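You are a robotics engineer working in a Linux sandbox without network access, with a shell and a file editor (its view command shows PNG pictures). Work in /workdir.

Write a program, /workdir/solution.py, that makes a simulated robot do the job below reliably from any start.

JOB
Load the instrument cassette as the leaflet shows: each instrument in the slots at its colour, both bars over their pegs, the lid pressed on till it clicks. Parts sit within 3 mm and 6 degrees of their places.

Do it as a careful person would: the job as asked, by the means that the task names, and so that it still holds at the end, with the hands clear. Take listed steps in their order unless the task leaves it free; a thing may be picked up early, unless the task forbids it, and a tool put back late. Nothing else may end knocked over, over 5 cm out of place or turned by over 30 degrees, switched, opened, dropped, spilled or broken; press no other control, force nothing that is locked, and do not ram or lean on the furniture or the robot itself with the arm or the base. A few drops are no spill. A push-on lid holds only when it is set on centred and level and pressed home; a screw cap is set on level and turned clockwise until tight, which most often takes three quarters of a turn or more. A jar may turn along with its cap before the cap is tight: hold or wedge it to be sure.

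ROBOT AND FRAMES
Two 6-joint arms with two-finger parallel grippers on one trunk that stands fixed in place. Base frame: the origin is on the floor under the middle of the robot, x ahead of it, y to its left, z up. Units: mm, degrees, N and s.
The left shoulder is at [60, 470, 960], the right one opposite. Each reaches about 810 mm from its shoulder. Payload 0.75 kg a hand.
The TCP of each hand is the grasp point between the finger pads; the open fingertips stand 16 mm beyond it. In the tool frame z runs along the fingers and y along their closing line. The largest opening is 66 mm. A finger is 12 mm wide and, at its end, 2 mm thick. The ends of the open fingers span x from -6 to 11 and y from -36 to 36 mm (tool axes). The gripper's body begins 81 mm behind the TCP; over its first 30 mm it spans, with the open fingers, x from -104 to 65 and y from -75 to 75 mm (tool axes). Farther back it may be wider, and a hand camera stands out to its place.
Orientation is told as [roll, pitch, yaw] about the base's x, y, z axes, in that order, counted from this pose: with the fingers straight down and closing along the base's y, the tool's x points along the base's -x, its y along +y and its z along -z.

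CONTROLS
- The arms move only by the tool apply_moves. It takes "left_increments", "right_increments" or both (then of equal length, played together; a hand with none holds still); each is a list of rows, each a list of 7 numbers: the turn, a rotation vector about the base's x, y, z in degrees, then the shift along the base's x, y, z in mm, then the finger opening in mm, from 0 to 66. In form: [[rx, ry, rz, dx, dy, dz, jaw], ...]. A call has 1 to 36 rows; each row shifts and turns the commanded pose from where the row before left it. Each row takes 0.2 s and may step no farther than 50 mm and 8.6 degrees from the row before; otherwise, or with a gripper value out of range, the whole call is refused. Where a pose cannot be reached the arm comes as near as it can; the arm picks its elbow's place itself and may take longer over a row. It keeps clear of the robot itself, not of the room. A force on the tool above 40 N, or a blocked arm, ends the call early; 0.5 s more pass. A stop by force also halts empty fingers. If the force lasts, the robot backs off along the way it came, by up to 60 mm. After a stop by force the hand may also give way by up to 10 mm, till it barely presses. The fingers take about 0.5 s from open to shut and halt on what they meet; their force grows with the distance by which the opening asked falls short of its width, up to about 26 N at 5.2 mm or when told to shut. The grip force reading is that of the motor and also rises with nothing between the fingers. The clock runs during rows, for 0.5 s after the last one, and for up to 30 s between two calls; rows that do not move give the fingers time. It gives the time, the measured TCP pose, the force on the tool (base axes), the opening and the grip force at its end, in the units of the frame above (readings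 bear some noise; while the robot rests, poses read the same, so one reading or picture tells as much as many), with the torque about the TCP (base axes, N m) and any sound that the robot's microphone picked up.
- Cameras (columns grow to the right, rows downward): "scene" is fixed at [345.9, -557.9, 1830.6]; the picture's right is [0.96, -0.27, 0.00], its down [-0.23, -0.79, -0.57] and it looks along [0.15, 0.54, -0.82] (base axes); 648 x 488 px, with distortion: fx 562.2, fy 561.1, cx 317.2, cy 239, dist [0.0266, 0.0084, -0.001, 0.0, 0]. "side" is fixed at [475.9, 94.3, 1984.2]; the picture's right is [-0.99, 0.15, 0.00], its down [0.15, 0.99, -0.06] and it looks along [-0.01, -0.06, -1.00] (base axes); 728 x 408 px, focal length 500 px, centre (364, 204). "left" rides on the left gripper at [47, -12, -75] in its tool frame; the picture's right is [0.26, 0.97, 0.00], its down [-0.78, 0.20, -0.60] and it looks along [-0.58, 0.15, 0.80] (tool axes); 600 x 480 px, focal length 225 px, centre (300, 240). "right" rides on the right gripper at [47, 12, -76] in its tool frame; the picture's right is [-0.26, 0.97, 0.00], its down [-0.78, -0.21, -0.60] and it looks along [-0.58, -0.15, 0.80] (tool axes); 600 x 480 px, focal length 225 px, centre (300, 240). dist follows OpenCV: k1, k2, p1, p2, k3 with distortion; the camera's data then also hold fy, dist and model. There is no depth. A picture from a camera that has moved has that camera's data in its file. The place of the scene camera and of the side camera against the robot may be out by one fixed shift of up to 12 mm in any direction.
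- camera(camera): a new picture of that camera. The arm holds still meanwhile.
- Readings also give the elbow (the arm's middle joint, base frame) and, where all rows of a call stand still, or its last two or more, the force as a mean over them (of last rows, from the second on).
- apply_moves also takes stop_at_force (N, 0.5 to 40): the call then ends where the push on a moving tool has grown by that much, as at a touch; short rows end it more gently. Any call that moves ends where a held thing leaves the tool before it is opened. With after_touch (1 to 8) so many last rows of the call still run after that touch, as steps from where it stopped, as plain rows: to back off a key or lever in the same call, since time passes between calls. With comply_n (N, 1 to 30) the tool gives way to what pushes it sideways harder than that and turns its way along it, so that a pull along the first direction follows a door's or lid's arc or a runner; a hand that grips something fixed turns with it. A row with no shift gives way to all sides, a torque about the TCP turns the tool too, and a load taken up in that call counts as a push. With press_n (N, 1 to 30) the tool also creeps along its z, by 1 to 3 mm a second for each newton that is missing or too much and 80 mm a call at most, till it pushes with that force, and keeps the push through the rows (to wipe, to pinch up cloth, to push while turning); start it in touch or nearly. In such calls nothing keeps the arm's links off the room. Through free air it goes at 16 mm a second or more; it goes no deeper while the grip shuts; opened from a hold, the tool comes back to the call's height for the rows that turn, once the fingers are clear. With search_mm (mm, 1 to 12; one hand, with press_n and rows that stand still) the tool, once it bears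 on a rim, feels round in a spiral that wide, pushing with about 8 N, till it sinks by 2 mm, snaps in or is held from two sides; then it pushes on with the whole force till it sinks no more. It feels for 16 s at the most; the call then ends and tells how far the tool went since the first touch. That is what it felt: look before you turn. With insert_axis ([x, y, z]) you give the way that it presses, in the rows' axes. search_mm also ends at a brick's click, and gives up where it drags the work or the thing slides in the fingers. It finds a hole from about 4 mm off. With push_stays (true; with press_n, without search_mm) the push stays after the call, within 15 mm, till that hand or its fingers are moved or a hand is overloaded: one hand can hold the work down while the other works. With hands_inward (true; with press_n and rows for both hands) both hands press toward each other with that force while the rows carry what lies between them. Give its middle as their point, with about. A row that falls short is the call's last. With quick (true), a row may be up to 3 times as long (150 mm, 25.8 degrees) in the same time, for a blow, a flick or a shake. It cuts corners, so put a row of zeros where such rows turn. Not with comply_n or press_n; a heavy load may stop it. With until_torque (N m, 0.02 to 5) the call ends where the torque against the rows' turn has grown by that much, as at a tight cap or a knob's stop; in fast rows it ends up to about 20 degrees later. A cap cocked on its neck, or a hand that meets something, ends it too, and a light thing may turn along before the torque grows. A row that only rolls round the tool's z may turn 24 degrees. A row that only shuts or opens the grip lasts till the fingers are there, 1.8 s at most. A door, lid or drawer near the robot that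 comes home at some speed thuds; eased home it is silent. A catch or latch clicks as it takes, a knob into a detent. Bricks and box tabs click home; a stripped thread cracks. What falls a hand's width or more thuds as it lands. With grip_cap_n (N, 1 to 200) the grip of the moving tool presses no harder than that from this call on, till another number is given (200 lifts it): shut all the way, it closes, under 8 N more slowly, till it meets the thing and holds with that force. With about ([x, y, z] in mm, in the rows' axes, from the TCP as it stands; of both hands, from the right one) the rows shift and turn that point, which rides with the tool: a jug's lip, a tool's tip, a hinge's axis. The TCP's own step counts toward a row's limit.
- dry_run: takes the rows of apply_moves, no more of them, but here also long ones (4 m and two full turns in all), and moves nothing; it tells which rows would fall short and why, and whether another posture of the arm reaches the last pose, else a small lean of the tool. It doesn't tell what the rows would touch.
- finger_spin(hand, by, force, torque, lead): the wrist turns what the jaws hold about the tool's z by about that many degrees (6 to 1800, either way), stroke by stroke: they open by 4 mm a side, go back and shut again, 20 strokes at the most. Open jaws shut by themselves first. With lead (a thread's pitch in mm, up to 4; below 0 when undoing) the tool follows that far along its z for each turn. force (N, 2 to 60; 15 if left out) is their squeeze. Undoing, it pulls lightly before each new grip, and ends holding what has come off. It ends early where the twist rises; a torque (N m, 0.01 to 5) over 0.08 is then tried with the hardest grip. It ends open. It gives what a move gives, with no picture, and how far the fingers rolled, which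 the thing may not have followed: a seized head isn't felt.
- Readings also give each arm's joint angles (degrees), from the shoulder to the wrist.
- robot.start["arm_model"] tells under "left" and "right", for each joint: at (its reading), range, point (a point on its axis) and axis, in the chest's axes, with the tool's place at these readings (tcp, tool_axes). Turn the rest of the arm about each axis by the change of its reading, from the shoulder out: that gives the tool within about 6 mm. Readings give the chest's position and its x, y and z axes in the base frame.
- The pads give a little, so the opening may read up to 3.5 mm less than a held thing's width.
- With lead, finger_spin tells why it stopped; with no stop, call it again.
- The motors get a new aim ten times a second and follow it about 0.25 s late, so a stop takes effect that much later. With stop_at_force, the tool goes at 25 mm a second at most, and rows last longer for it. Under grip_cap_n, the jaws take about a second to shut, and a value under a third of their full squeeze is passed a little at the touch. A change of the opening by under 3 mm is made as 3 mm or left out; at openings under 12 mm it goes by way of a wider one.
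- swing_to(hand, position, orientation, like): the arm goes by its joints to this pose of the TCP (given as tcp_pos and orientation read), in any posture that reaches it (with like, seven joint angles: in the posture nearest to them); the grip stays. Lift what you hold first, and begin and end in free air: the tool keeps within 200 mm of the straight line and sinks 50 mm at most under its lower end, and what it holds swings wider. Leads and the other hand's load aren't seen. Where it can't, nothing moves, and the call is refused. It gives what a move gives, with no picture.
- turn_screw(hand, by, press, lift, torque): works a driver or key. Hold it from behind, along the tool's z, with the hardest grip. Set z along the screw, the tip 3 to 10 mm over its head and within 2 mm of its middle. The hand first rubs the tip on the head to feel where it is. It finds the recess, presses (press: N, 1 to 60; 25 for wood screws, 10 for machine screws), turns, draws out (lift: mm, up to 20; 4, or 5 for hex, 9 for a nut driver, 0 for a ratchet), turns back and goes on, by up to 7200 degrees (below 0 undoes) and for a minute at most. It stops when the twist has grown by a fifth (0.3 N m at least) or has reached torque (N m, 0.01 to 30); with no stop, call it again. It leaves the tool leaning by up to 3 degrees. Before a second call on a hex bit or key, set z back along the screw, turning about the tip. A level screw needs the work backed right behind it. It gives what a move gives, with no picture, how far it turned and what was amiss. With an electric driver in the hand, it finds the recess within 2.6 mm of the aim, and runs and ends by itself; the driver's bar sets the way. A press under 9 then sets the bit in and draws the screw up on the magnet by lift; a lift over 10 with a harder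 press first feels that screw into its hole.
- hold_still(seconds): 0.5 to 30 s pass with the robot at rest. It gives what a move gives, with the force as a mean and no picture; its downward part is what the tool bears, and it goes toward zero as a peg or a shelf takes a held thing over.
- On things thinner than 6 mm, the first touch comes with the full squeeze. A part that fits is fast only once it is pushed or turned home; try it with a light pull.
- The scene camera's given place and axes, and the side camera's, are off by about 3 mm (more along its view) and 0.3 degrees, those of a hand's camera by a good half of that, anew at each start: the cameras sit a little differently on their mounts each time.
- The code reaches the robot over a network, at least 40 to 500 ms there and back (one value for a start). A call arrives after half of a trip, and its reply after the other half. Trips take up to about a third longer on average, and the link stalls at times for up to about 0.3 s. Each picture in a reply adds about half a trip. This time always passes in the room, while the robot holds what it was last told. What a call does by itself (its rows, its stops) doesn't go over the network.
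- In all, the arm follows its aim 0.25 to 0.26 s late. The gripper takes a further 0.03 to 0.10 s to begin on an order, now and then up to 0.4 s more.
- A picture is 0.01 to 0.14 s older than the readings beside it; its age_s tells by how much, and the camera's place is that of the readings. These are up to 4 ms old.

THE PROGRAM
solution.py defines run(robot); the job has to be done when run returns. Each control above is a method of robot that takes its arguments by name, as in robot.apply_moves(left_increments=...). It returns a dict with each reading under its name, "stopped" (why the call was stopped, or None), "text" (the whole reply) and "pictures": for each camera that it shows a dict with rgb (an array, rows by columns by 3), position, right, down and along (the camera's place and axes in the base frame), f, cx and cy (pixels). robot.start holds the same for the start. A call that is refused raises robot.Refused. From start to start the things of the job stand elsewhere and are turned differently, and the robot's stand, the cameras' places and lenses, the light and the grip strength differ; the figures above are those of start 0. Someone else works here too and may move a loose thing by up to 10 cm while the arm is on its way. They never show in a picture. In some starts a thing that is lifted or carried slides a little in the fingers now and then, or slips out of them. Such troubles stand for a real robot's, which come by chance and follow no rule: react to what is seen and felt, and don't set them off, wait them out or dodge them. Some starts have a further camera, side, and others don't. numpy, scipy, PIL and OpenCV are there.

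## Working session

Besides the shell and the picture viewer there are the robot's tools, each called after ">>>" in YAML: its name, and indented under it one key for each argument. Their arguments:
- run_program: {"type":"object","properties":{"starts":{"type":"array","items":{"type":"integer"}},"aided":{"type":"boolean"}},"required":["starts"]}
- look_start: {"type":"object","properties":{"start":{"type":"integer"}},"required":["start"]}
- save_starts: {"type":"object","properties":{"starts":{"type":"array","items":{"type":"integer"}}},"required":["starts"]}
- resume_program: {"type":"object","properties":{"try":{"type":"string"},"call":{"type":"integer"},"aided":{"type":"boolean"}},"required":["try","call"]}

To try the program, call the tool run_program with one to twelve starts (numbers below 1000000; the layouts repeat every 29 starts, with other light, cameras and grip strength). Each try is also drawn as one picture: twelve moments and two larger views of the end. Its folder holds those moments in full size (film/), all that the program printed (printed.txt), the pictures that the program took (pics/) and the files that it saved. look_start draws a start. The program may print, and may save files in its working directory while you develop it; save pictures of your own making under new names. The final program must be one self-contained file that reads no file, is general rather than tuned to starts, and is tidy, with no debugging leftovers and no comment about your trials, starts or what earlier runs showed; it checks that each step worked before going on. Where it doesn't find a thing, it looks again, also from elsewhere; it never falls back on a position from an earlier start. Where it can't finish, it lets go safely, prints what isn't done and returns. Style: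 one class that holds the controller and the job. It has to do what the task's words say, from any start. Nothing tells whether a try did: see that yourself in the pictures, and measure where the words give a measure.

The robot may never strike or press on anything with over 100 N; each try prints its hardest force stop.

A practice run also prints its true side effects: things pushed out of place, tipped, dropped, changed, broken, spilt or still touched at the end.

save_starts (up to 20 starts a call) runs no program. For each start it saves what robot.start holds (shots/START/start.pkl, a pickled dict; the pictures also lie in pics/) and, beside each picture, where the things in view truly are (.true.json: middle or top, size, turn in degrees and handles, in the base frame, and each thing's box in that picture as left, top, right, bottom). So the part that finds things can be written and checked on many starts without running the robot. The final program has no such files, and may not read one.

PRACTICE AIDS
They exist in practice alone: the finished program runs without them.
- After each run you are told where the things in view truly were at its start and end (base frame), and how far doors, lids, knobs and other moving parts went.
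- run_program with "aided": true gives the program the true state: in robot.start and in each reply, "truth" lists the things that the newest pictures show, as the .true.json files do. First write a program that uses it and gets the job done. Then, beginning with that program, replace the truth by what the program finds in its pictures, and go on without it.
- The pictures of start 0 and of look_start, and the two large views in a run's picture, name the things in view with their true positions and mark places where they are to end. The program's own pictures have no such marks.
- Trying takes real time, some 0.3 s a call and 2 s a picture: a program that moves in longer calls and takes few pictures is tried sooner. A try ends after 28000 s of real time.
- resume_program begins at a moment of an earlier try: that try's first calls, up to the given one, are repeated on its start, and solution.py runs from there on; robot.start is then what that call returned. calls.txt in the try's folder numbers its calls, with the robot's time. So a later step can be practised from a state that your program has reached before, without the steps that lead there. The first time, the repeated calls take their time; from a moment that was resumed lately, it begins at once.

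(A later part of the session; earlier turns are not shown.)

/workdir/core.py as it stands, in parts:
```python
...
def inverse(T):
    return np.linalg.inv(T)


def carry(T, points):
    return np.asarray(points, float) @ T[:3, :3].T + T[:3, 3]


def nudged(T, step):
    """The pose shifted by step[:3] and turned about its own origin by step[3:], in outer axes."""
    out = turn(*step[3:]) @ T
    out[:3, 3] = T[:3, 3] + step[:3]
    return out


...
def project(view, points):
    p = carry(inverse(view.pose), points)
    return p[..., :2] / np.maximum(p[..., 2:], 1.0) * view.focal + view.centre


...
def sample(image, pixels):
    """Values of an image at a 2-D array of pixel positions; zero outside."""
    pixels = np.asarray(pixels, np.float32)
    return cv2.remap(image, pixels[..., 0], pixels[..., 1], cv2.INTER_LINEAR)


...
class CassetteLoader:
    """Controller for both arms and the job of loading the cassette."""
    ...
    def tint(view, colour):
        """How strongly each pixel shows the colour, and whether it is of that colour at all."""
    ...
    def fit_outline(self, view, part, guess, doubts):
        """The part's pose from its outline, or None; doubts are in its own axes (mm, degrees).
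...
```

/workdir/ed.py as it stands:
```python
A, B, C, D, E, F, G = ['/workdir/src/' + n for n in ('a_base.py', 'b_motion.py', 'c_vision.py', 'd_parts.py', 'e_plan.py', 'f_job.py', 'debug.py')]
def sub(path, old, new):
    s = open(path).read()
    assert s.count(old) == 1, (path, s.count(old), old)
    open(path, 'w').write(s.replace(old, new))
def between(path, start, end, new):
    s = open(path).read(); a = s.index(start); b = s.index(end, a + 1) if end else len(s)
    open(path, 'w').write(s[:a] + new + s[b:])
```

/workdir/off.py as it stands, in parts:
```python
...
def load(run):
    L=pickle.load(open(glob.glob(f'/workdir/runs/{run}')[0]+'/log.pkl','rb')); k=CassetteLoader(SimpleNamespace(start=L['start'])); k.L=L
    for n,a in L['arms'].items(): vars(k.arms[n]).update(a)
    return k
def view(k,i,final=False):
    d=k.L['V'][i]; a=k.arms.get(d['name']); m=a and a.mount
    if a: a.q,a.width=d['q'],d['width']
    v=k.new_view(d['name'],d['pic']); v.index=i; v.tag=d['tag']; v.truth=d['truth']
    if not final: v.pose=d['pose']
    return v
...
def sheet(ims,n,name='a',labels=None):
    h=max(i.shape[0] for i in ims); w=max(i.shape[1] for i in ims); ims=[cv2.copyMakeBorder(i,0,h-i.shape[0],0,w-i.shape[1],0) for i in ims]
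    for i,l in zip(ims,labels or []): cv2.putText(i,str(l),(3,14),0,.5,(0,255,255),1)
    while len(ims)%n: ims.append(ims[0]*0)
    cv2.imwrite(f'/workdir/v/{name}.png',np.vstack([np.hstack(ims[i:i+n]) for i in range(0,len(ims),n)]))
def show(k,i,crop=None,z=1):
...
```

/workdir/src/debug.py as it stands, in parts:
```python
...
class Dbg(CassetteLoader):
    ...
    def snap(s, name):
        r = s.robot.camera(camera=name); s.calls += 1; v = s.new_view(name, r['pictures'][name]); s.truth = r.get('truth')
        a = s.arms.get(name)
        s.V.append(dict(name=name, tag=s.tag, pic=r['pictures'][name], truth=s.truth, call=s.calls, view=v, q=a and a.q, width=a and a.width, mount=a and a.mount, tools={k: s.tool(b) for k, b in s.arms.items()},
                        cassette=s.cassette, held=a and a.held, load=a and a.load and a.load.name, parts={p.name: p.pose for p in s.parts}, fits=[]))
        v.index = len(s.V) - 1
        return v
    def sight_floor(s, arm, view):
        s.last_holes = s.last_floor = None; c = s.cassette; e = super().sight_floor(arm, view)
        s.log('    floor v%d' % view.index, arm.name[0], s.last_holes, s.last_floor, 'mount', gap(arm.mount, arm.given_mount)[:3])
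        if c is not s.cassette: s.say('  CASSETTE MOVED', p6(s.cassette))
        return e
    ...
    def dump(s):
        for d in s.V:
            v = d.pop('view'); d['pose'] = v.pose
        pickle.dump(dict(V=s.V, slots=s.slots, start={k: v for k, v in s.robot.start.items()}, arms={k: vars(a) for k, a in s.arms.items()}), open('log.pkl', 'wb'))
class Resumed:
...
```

```bash
cd /workdir; ls runs | tail -8; (dmesg 2>/dev/null | tail -3); cat /sys/fs/cgroup/memory.events 2>/dev/null; tail -3 runs/020_start23/log.txt | cut -c1-200; grep -v "floor v" runs/020_start8/log.txt | sed 's/array//g; s/  */ /g' | cut -c1-190 | awk '$1>=189 && $1<=440'
```

```text
018_start5
019_start5
020_start13
020_start16
020_start17
020_start23
020_start24
020_start8
124    hand v31 True change [-0.24 -0.12  0.82 -0.   -0.   -0.2 ] at [  0.6 -62.3  55.8   0.5  -0.2  -0.5] w 9.3 ((189, 140, 191, -0.0), array([-0.35, -0.1 ,  0.93, -0.4 , -0.29]))
127     floor v32 l (26, 54, 166, 23, 23) [-0.24  0.11 -0.26 -0.02  0.05 -0.04] mount [-1.01 -0.96  1.71]
127    hand v32 True change [ 0.72  0.26  0.88 -0.    0.    0.1 ] at [  0.6 -62.5  27.8  -1.    1.    0.2] w 9.4 ((182, 142, 191, -0.12), array([ 0.55,  0.17,  0.53, -0.35,  0.08]))
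189 spot v44 green instrument [ 0. 12.3 11.5 0. 0. 0.2] ((278, 218, 300, -0.2), ([ 0.19, -0.1 ]))
189 spot v44 red instrument [-0.8 38. 10.6 -0. 0. -0. ] ((278, 222, 300, 0.42), ([-0.17, -0.33]))
189 spot v44 blue instrument [-0.7 63.2 10.9 0. -0. 0. ] ((168, 157, 177, 0.15), ([0.36, 0.04]))
189 spot v44 orange instrument [ -0.9 -63.9 11.2 0. 0. 0. ] ((189, 174, 192, 0.21), ([ 0.02, -0.06]))
189 spot v44 purple instrument [ -0.9 -38.1 11.2 0. 0. 0.2] ((285, 264, 300, -0.1), ([ 0.05, -0.1 ]))
189 spot v44 yellow instrument [ -1.7 -13.3 10.2 -0. 0. 0.3] ((295, 255, 300, 0.55), ([-0.23, -0.03]))
189 PLAN first bar left z [ 0.5 0. -0.87] y [-0. -1. -0.] off 20.0 jaw 26.0 goal [ 34. 0. 23.5 0. 0. -90. ] 0.1
195 spot v45 first bar [144.6 192.9 8.5 0. -0. -90. ] ((300, 278, 300, 1.22), ([0.86, 0.36]))
197 spot v46 first bar [144.5 192.7 8.2 0. 0. -90. ] ((299, 252, 300, 1.04), ([ 1.18, -0.13]))
199 settle True 1 [-1.1 1.2 -2.8 -1.1 1.2 -2.7] -> [-0.4 -0.4 0.2 -0.3 -0.4 -0.1] F [6.2, -0.9, 0.2]
201 lower -2.3 2 [-2.4 -0.3 -2.2 -2.1 -0.3 -2.4] F [-3.9, 1.2, 0.2]
202 jaw 0 12.8 33.1
205 hand v47 True change [ 1.95 0.34 -1.38 0. -0. -0.54] at [ 36.6 -2.1 55.9 0.5 0.4 -90. ] w 12.8 ((246, 170, 258, 0.59), ([ 0.43, 0.33, -1.15, 0.4 , -1.16]))
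208 hand v48 True change [ 0.56 -0.21 0.72 0. -0. -0.12] at [ 34.3 -1.5 39.2 0.8 1. -90.1] w 12.8 ((249, 161, 254, 0.27), ([-1.5 , -0.12, 0.96, 0.08, -1.56]))
218 settle False 10 [-0.1 -1.3 3.5 0.2 -1.3 3.1] -> [ 0.1 1.5 -1.8 0.2 1.5 2.5] F [-2.1, 0.2, 0.1]
220 lower 7.1 2 [ 1.5 -0. 6.4 2. -0. 7.7] F [-5.5, 4.1, 10.4]
222 hand v49 True change [-3.06 0.17 0.48 0. 0. 0.26] at [ 36.8 3.5 37.9 1.1 1.2 -89.3] w 12.8 ((250, 180, 257, 0.55), ([-3.07, 0.17, 0.47, -0.04, -0. ]))
232 settle False 10 [3.5 3.8 2.5 1.6 3.7 1.6] -> [ 0.2 -1.1 3.1 0.4 -1.1 1.8] F [3.8, -0.9, -1.1]
234 lower 6.7 2 [ 2.3 -4. 8.7 2.3 -4.1 4.7] F [-4.3, 3.7, 9.5]
236 hand v50 True change [-1.77 -0.02 1.59 -0. 0. 0.25] at [ 34.2 1.3 34.1 0.4 0.5 -89.3] w 12.8 ((250, 163, 256, 0.31), ([-0.71, -0.07, 1.46, -0.02, 0.85]))
239 settle True 3 [ 0.9 3.2 -2.2 -1. 3.2 -1.2] -> [-0.2 -0. 1.5 -0.2 -0.1 -0.8] F [5.2, -1.6, -0.1]
241 lower 8.0 2 [ 0.3 -0.6 10.5 -0.4 -0.7 5.6] F [-8.2, 8.0, 11.5]
243 hand v51 True change [-0.38 0.07 0.47 -0. 0. -0.04] at [ 33.4 2.4 35.4 0.5 0.5 -90.1] w 12.8 ((252, 165, 258, 0.18), ([ 0.81, 0.02, 0.2 , -0.06, 0.88]))
245 settle True 2 [-0.9 0.9 -1. -0.8 0.9 0.1] -> [ 0.4 0.1 2.2 -0.5 0.1 2.1] F [5.0, -2.8, 0.1]
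247 lower 0.6 2 [ 0.8 0.3 0.7 -0.4 0.2 0.6] F [-1.6, 1.7, 1.4]
248 jaw 19.8 19.8 0.1
255 spot v52 first bar [ 34.4 2. 26.1 -0. -0. -90. ] ((150, 118, 160, 0.72), ([-0.01, 0.09]))
255 PLAN first bar left z [ 0.5 0. -0.87] y [-0. -1. -0.] off 20.0 jaw 26.0 goal [ 34. 0. 23.5 0. 0. -90. ] 0.1
261 spot v53 first bar [ 34.4 -0.1 23.6 0. -0. -90. ] ((294, 216, 300, 0.86), ([0.69, 0.4 ]))
263 spot v54 first bar [ 34.3 -0.1 23.7 0. -0. -90. ] ((297, 208, 300, 0.73), ([0.15, 0.44]))
264 settle True 0 [ 0.5 0.7 -1.1 0.6 0.6 -1.3] -> [ 0.5 0.7 -1.1 0.6 0.6 -1.3] F [5.3, -3.1, 0.7]
266 lower -1.2 2 [-1.3 0.8 -1.1 -0.9 0.8 -1.3] F [-2.5, 1.3, 0.2]
267 jaw 0 12.8 33.5
270 hand v55 True change [-0.79 -0. -0.05 0. -0. 0.5 ] at [ 34.4 0.2 53.6 0.2 0.2 -89.3] w 12.8 ((256, 175, 260, 0.59), ([-0.94, -0. , -0.04, -0.02, -0.13]))
273 hand v56 True change [ 0.9 0.05 0.05 0. -0. -0.14] at [ 33.6 -1.4 36.3 0.9 0.9 -90.3] w 12.8 ((252, 183, 259, 0.58), ([1.07, 0.04, 0.03, 0.5 , 0.14]))
275 settle True 2 [-1. -1.1 0.5 -0.3 -1.1 0.4] -> [ 0.3 -0.2 -0.1 0.2 -0.2 0.1] F [2.7, -1.5, -0.8]
278 lower 1.3 3 [ 0.7 -1.1 1.9 0.5 -1.1 0.7] F [-1.1, 1.6, 1.6]
279 jaw 19.8 19.8 0.2
286 spot v57 first bar [ 34.8 -1.1 26.8 -0. -0. -90.1] ((149, 116, 162, 0.75), ([-0.02, 0.08]))
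286 PLAN first bar left z [ 0.5 0. -0.87] y [-0. -1. -0.] off 20.0 jaw 26.0 goal [ 34. 0. 23.5 0. 0. -90. ] 0.1
292 spot v58 first bar [ 34.5 0.1 23.8 0. -0. -90. ] ((288, 214, 300, 0.87), ([0.71, 0.52]))
294 spot v59 first bar [ 34.5 -0.1 23.7 0. -0. -90. ] ((299, 217, 300, 0.68), ([0.35, 0.26]))
297 settle True 2 [ 2.3 1.2 -0.8 2.2 1.2 -0.6] -> [-0.1 -0.9 -0.6 -0.2 -0.9 -1. ] F [3.6, -1.6, -0.2]
298 lower 0.7 1 [-0.3 -1.2 0.9 -0.1 -1.2 0.4] F [1.3, -0.6, 1.0]
299 jaw 0 12.8 33.4
302 hand v60 True change [ 0.06 0.16 -0.11 0. -0. 0.26] at [ 34.9 0.9 51.3 0. -0.4 -89.5] w 12.8 ((252, 189, 258, 0.57), ([-0.01, 0.16, -0.08, 0.16, -0.06]))
305 hand v61 True change [ 1.71 0.02 -2.2 0. -0. -0.46] at [ 33.9 -2.3 35.8 1.3 1.3 -90.8] w 12.8 ((248, 179, 253, 0.55), ([ 0.45, 0.06, -1.96, 0.4 , -1.01]))
310 settle True 5 [-1.5 -2. 0.6 0.7 -2. -0.7] -> [-0.4 -0.3 -2.9 0.5 -0.3 -0.6] F [-0.4, -0.4, -0.4]
311 lower 0.7 1 [-0.5 -1.3 -0. 0.8 -1.3 1.4] F [-1.6, 0.0, 0.6]
312 jaw 19.8 19.8 0.1
319 spot v62 first bar [ 34.2 -1.3 26.2 -0. -0. -90.2] ((146, 118, 161, 0.77), ([-0.01, -0.04]))
319 PLAN first bar left z [ 0.5 0. -0.87] y [-0. -1. -0.] off 20.0 jaw 26.0 goal [ 34. 0. 23.5 0. 0. -90. ] 0.2
325 spot v63 first bar [ 34. 0.6 23.7 0. -0. -90.1] ((295, 232, 300, 0.85), ([1. , 0.54]))
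327 spot v64 first bar [ 34.1 0.5 23.8 0. -0. -90.1] ((296, 207, 300, 0.83), ([0.76, 0.34]))
328 settle True 0 [-0.3 -0.1 1.1 -0.4 -0.1 1.3] -> [-0.3 -0.1 1.1 -0.4 -0.1 1.3] F [4.6, -3.0, 0.4]
329 lower -0.0 1 [-1.4 -0.1 -0. -1.2 -0.1 0. ] F [-2.0, 0.5, 0.4]
330 jaw 0 12.8 32.9
333 hand v65 True change [-0.43 0.16 -0.11 -0. -0. 0.34] at [ 34. -0.4 53. -0.2 0.1 -89.5] w 12.8 ((253, 170, 255, 0.57), ([-1.03, 0.15, 0.04, -0.16, -0.48]))
336 hand v66 True change [ 0.03 0.04 -0.34 0. -0. -0.1 ] at [ 35.4 1.3 35.2 1.1 0.6 -89.7] w 12.8 ((250, 178, 254, 0.67), ([-0.21, 0.04, -0.27, 0.24, -0.19]))
346 settle True 10 [ 1.5 1.6 -1. 0.8 1.6 -0.2] -> [ 0. 0.4 0.6 0. 0.4 -0.3] F [-0.4, -0.3, -1.2]
348 lower -1.8 2 [ 0.6 0.1 -1.3 0.1 0.1 -2.3] F [-2.5, 0.5, 2.5]
349 jaw 19.8 19.8 0.1
356 spot v67 first bar [ 34.3 0.1 23.7 -0. 0. -90. ] ((143, 114, 162, 0.93), ([-0.02, -0.03]))
356 ok fir 0.3 0.2 c189 p23
356 PLAN second bar left z [ 0.66 0.08 -0.75] y [-0. -0.99 -0.1 ] off 0.0 jaw 26.9 goal [-34. 0. 23.5 0. 0. -90. ] 0.2
362 spot v68 second bar [145.4 -7.4 7.5 -0. -0. -90. ] ((289, 267, 300, 1.67), ([-0.17, 0.47]))
364 spot v69 second bar [145.5 -7.3 8.2 0. 0. -90. ] ((295, 252, 300, 1.38), ([-0.05, -0.74]))
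366 settle True 1 [-1.2 1.2 -4. -1.1 1.2 -3.8] -> [-0.9 -0.2 -1.7 -1. -0.2 -2.1] F [6.7, -1.7, -0.3]
367 lower -0.9 1 [-2.1 0. -0.7 -1.9 -0. -1. ] F [-4.3, 1.2, -0.1]
368 jaw 0 13.0 32.6
371 hand v70 True change [ 0.01 0.24 0.79 -0. -0. -0.26] at [-33.3 1.7 55.4 0.3 -0. -89.9] w 13.0 ((249, 167, 257, -0.43), ([-1.55, 0.18, 0.27, -0.4 , -1.22]))
374 hand v71 True change [ 0.02 0.15 0.11 -0. -0. 0. ] at [-34.6 -0.8 38.7 0.7 1.3 -90.2] w 13.0 ((252, 178, 256, -0.09), ([-1.28, 0.05, -0.31, -0.18, -1.02]))
378 settle True 4 [-1.2 -0.5 2.9 -0.6 -0.5 2.1] -> [ 0.4 -0.3 -2.4 0.3 -0.3 -1.9] F [-0.9, 1.2, 0.4]
379 lower 0.2 1 [ 0.2 -0.1 0.1 -0.2 -0.1 0.2] F [0.1, 0.3, 2.1]
380 jaw 20.0 19.8 0.0
387 spot v72 second bar [-34.3 -0.1 25.7 -0. 0. -90.1] ((146, 112, 163, 0.74), ([-0.02, -0.18]))
387 ok sec 0.3 2.2 c356 p5
390 spot v73 first bar [ 34.2 -0.2 23.9 -0. 0. -89.9] ((295, 240, 300, 0.13), ([-0.36, -0.71]))
390 spot v73 second bar [-34. -0.1 25.7 -0. 0. -90. ] ((200, 168, 208, -0.21), ([-0.05, -0.12]))
390 PLAN lid right z [ 0. 0.66 -0.75] y [ 1. -0. -0.] off 0.0 jaw 62.0 goal [-27.5 -21.7 49. 0. 0. -66.8] 0.7
400 spot v74 lid [ 20.1 -220.8 12.8 0. -0.2 -90.1] (16, 172, 201, 10, 10)
402 spot v75 lid [ 20.5 -220.8 13. 0.1 -0.2 -90. ] (20, 166, 191, 10, 10)
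403 settle True 0 [ 0.1 0.3 -1. 0.2 0.3 -1. ] -> [ 0.1 0.3 -1. 0.2 0.3 -1. ] F [0.8, 0.6, 1.4]
404 lower -0.9 1 [-0.8 -0.5 -0.9 -0.6 -0.5 -0.9] F [-0.6, -1.7, 0.9]
405 jaw 0 51.5 32.9
408 hand v76 True change [ 0.43 -0.27 -0.34 0.09 -0.14 0.21] at [-27.2 -24.2 69.3 -0.1 0.2 -66.7] w 51.5 (26, 153, 180, 8, 8)
411 hand v77 True change [ 0. 0. -0. 0. -0. -0.] at [-28. -21.9 62.8 1.4 -0.3 -66.9] w 51.5 (24, 153, 180, 8, 8)
411 settle True 0 [-0.4 -0.1 -2.2 -0.1 0. -2.6] -> [-0.4 -0.1 -2.2 -0.1 0. -2.6] F [5.5, 7.7, -1.3]
412 lower 1.0 1 [-1.6 0.2 0.7 -1.6 0.2 1.3] F [-5.3, -5.4, -3.0]
413 jaw 58.5 58.6 0.1
420 spot v78 lid False None
427 spot v79 lid False None
430 spot v80 lid [-29.1 -20.7 47.5 0. 2.2 -66.8] (23, 238, 254, 10, 10)
430 PLAN lid left z [ 0.5 0. -0.87] y [-0. -1. -0.] off 0.0 jaw 27.0 goal [ 0. 0. 44. 0. 0. -90.] 0.0
436 spot v81 lid False None
```

```bash
cd /workdir && python3 - <<'EOF'
from ed import *
sub(G, "truth=s.truth, call=s.calls, view=v,", "truth=s.truth, call=s.calls, pose=v.pose,")
sub(G, "        if c is not s.cassette:", "        s.V[view.index]['pose'] = view.pose; s.V[view.index]['cassette'] = s.cassette\n        if c is not s.cassette:")
sub(G, """        for d in s.V:
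            v = d.pop('view'); d['pose'] = v.pose
""", "")
EOF
cat > u6.py <<'EOF'
from off import *
k=load(sys.argv[1]); I=list(map(int,sys.argv[2:]))
sheet([show(k,i) for i in I],3,labels=I)
EOF
python3 u6.py 020_start8 47 49 52 78 79 81
```

```text
(no output)
```

View /workdir/v/a.png

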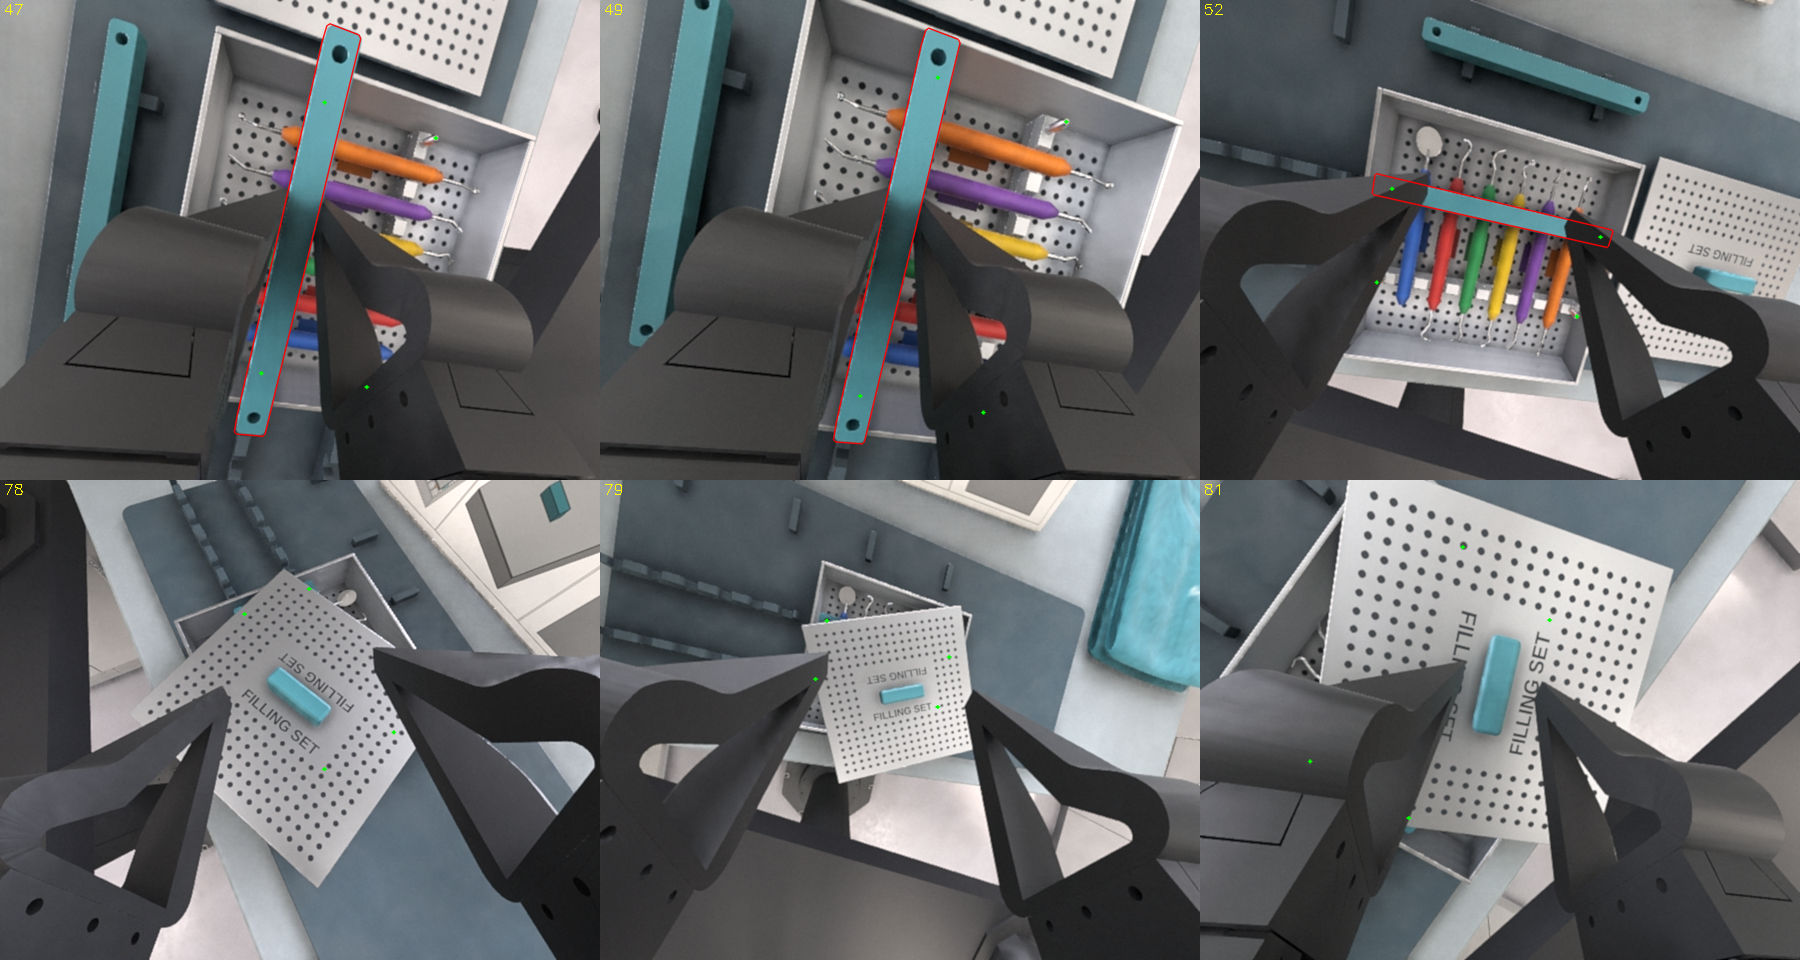

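```bash
cd /workdir && cat > e1.py <<'EOF'
from off import *
import core
orig=CassetteLoader.trace
MODE=dict(w=None)
def trace(self,view,part,pose,reach):
    points,edges,normals,visible=orig(self,view,part,pose,reach)
    if MODE['w'] is None or reach>2 or not len(points): return points,edges,normals,visible
    R=MODE['R']; off=np.arange(-R,R+.01,.25)
    M=np.eye(3)-(1-MODE['w'])/3
    for _ in range(2):
        P=sample(view.rgb,edges[:,None]+normals[:,None]*off[:,None])@M
        F,B=P[:,:3].mean(1),P[:,-3:].mean(1); d=F-B
        al=np.einsum('nkc,nc->nk',P-B[:,None],d)/(np.sum(d*d,1)[:,None]+1e-6)
        if MODE['k']=='int': e=(al.clip(0,1)-.5).sum(1)*.25
        else: e=(al.clip(.3,.7)-.5).sum(1)*.25/.4
        edges=edges+normals*e[:,None].clip(-1.5,1.5)
    res=np.linalg.norm(P-B[:,None]-al[...,None]*d[:,None],axis=2).max(1)/(np.linalg.norm(d,axis=1)+1e-6)
    ok=res<MODE['res']
    return points[ok],edges[ok],normals[ok],visible
CassetteLoader.trace=trace
data=[]
for run in ['018_start2','018_start5','018_start0','020_start8','020_start16','020_start17']:
    k=load(run); P={p.name:p for p in k.parts}
    for i,d in enumerate(k.L['V']):
        for n,T in d['fits']:
            if T is None or n=='lid' or i<13: continue
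            v=view(k,i); pp=project(v,carry(T,[(P[n].half[0],0,0),(-P[n].half[0],0,0)]))
            if not np.all(sample(v.free,pp[None])>.99): continue
            loc=inverse(d['cassette'])@T
            st='hand' if d['load'] else 'in' if abs(loc[0,3])<40 and abs(loc[1,3])<70 else 'rest'
            if P[n].kind=='instrument' and i%3: continue
            k.tint(v,P[n].colour)
            data.append((run,i,P[n],st,v,T,d['cassette']))
            if len(data)>170: break
print(len(data))
for mode in [dict(w=None),dict(w=1,R=3,k='int',res=9),dict(w=1,R=3,k='x',res=9),dict(w=.3,R=3,k='x',res=9),dict(w=.3,R=3,k='x',res=.3),dict(w=0,R=3,k='x',res=9),dict(w=0,R=3,k='int',res=9),dict(w=.3,R=2.25,k='x',res=9)]:
    MODE.clear(); MODE.update(mode); out={}
    for run,i,p,st,v,T,C in data:
        r=k.fit_outline(v,p,T,(8,8,8,2,3,8))
        if r is None: continue
        f=k.free_fit; z=(inverse(C)@T@nudged(np.eye(4),f[:6]))[2,3]
        out.setdefault((p.kind,st),[]).append((f[4],z,f[6],k.last_fit[0][1]/k.last_fit[0][2]))
    print(mode)
    for key,o in sorted(out.items()):
        o=np.array(o); m=np.median(o,0); print('   %-22s'%(key,),len(o),'med',m,'mad',1.48*np.median(np.abs(o-m),0))
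EOF
time python3 e1.py
```

```text
155
{'w': None}
   ('bar', 'hand')        40 med [-0.18 39.01  0.12  0.7 ] mad [1.43 5.44 0.43 0.06]
   ('bar', 'in')          21 med [ 0.39 23.67  0.42  0.75] mad [0.56 0.22 0.33 0.05]
   ('bar', 'rest')        27 med [0.15 8.25 1.15 0.89] mad [0.94 0.99 0.36 0.08]
   ('instrument', 'hand') 26 med [-0.1  41.27 -0.34  0.75] mad [ 1.07 20.34  0.28  0.06]
   ('instrument', 'in')   16 med [-0.62 11.01  0.15  0.77] mad [0.65 0.63 0.27 0.04]
   ('instrument', 'rest') 25 med [-1.23 10.47  1.19  0.89] mad [0.9  0.69 0.38 0.05]
{'w': 1, 'R': 3, 'k': 'int', 'res': 9}
   ('bar', 'hand')        40 med [ 0.09 38.6   0.    0.86] mad [0.73 4.94 0.15 0.07]
   ('bar', 'in')          21 med [-0.02 23.46 -0.04  0.94] mad [0.16 0.12 0.13 0.02]
   ('bar', 'rest')        27 med [0.07 8.35 0.09 0.97] mad [0.53 0.55 0.24 0.01]
   ('instrument', 'hand') 26 med [ 0.31 41.25 -0.23  0.79] mad [ 0.56 20.94  0.17  0.03]
   ('instrument', 'in')   16 med [-0.08 12.22 -0.1   0.78] mad [0.22 1.42 0.24 0.06]
   ('instrument', 'rest') 25 med [-0.24 11.17  0.11  0.88] mad [0.39 0.31 0.2  0.02]
{'w': 1, 'R': 3, 'k': 'x', 'res': 9}
   ('bar', 'hand')        40 med [ 0.09 38.59 -0.    0.86] mad [0.75 4.92 0.13 0.07]
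   ('bar', 'in')          21 med [-0.   23.49 -0.04  0.94] mad [0.17 0.14 0.13 0.02]
   ('bar', 'rest')        27 med [0.08 8.36 0.09 0.97] mad [0.57 0.59 0.23 0.02]
   ('instrument', 'hand') 26 med [ 0.29 41.31 -0.18  0.79] mad [ 0.52 21.04  0.16  0.05]
   ('instrument', 'in')   16 med [-0.08 11.92 -0.08  0.83] mad [0.42 1.24 0.13 0.04]
   ('instrument', 'rest') 25 med [-0.04 11.14  0.2   0.89] mad [0.39 0.28 0.14 0.02]
{'w': 0.3, 'R': 3, 'k': 'x', 'res': 9}
   ('bar', 'hand')        40 med [-0.02 38.53 -0.03  0.92] mad [0.77 4.83 0.14 0.03]
   ('bar', 'in')          21 med [-0.14 23.52 -0.04  0.96] mad [0.14 0.19 0.16 0.01]
   ('bar', 'rest')        27 med [0.04 8.37 0.1  0.97] mad [0.47 0.58 0.23 0.01]
   ('instrument', 'hand') 26 med [ 0.28 40.9  -0.31  0.83] mad [ 0.56 20.65  0.16  0.04]
   ('instrument', 'in')   16 med [-0.27 11.86 -0.19  0.85] mad [0.44 0.62 0.14 0.09]
   ('instrument', 'rest') 25 med [-0.49 11.15  0.09  0.93] mad [0.41 0.32 0.21 0.02]
{'w': 0.3, 'R': 3, 'k': 'x', 'res': 0.3}
   ('bar', 'hand')        40 med [-0.08 38.54 -0.03  0.76] mad [0.71 5.77 0.14 0.11]
   ('bar', 'in')          21 med [-0.18 23.52 -0.09  0.89] mad [0.14 0.25 0.17 0.09]
   ('bar', 'rest')        27 med [0.06 8.35 0.09 0.9 ] mad [0.43 0.55 0.22 0.09]
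   ('instrument', 'hand') 26 med [ 0.25 41.1  -0.32  0.81] mad [ 0.54 20.58  0.13  0.05]
   ('instrument', 'in')   16 med [-0.27 11.95 -0.24  0.83] mad [0.47 0.65 0.17 0.13]
   ('instrument', 'rest') 25 med [-0.49 11.18  0.09  0.92] mad [0.4  0.37 0.21 0.03]
{'w': 0, 'R': 3, 'k': 'x', 'res': 9}
   ('bar', 'hand')        40 med [-0.14 38.51 -0.03  0.93] mad [0.83 5.1  0.15 0.02]
   ('bar', 'in')          21 med [-0.29 23.55 -0.06  0.97] mad [0.15 0.21 0.2  0.01]
   ('bar', 'rest')        27 med [0.12 8.36 0.13 0.97] mad [0.47 0.75 0.29 0.01]
   ('instrument', 'hand') 26 med [ 0.24 40.9  -0.4   0.85] mad [ 0.83 20.81  0.13  0.03]
   ('instrument', 'in')   16 med [-0.48 11.97 -0.32  0.86] mad [0.42 0.49 0.15 0.06]
   ('instrument', 'rest') 25 med [-0.49 11.17  0.    0.94] mad [0.56 0.35 0.26 0.02]
{'w': 0, 'R': 3, 'k': 'int', 'res': 9}
   ('bar', 'hand')        40 med [-0.11 38.5  -0.04  0.93] mad [0.86 5.07 0.15 0.02]
   ('bar', 'in')          21 med [-0.23 23.54 -0.05  0.97] mad [0.13 0.2  0.21 0.01]
   ('bar', 'rest')        27 med [0.15 8.38 0.15 0.97] mad [0.51 0.73 0.29 0.01]
   ('instrument', 'hand') 26 med [ 0.22 40.94 -0.42  0.84] mad [ 0.84 20.82  0.16  0.05]
   ('instrument', 'in')   16 med [-0.5  11.94 -0.32  0.85] mad [0.43 0.45 0.15 0.06]
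   ('instrument', 'rest') 25 med [-0.56 11.13  0.02  0.94] mad [0.54 0.41 0.29 0.02]
{'w': 0.3, 'R': 2.25, 'k': 'x', 'res': 9}
   ('bar', 'hand')        40 med [ 0.06 38.54 -0.04  0.92] mad [0.84 4.85 0.13 0.04]
   ('bar', 'in')          21 med [-0.08 23.53 -0.06  0.96] mad [0.14 0.14 0.15 0.01]
   ('bar', 'rest')        27 med [0.08 8.4  0.11 0.97] mad [0.43 0.56 0.25 0.01]
   ('instrument', 'hand') 26 med [ 0.2  40.92 -0.28  0.83] mad [ 0.48 20.72  0.13  0.05]
   ('instrument', 'in')   16 med [-0.26 11.65 -0.13  0.86] mad [0.47 0.66 0.12 0.09]
   ('instrument', 'rest') 25 med [-0.41 11.01  0.21  0.94] mad [0.43 0.3  0.26 0.02]
real	0m33.619s
user	0m33.041s
sys	0m0.732s
```

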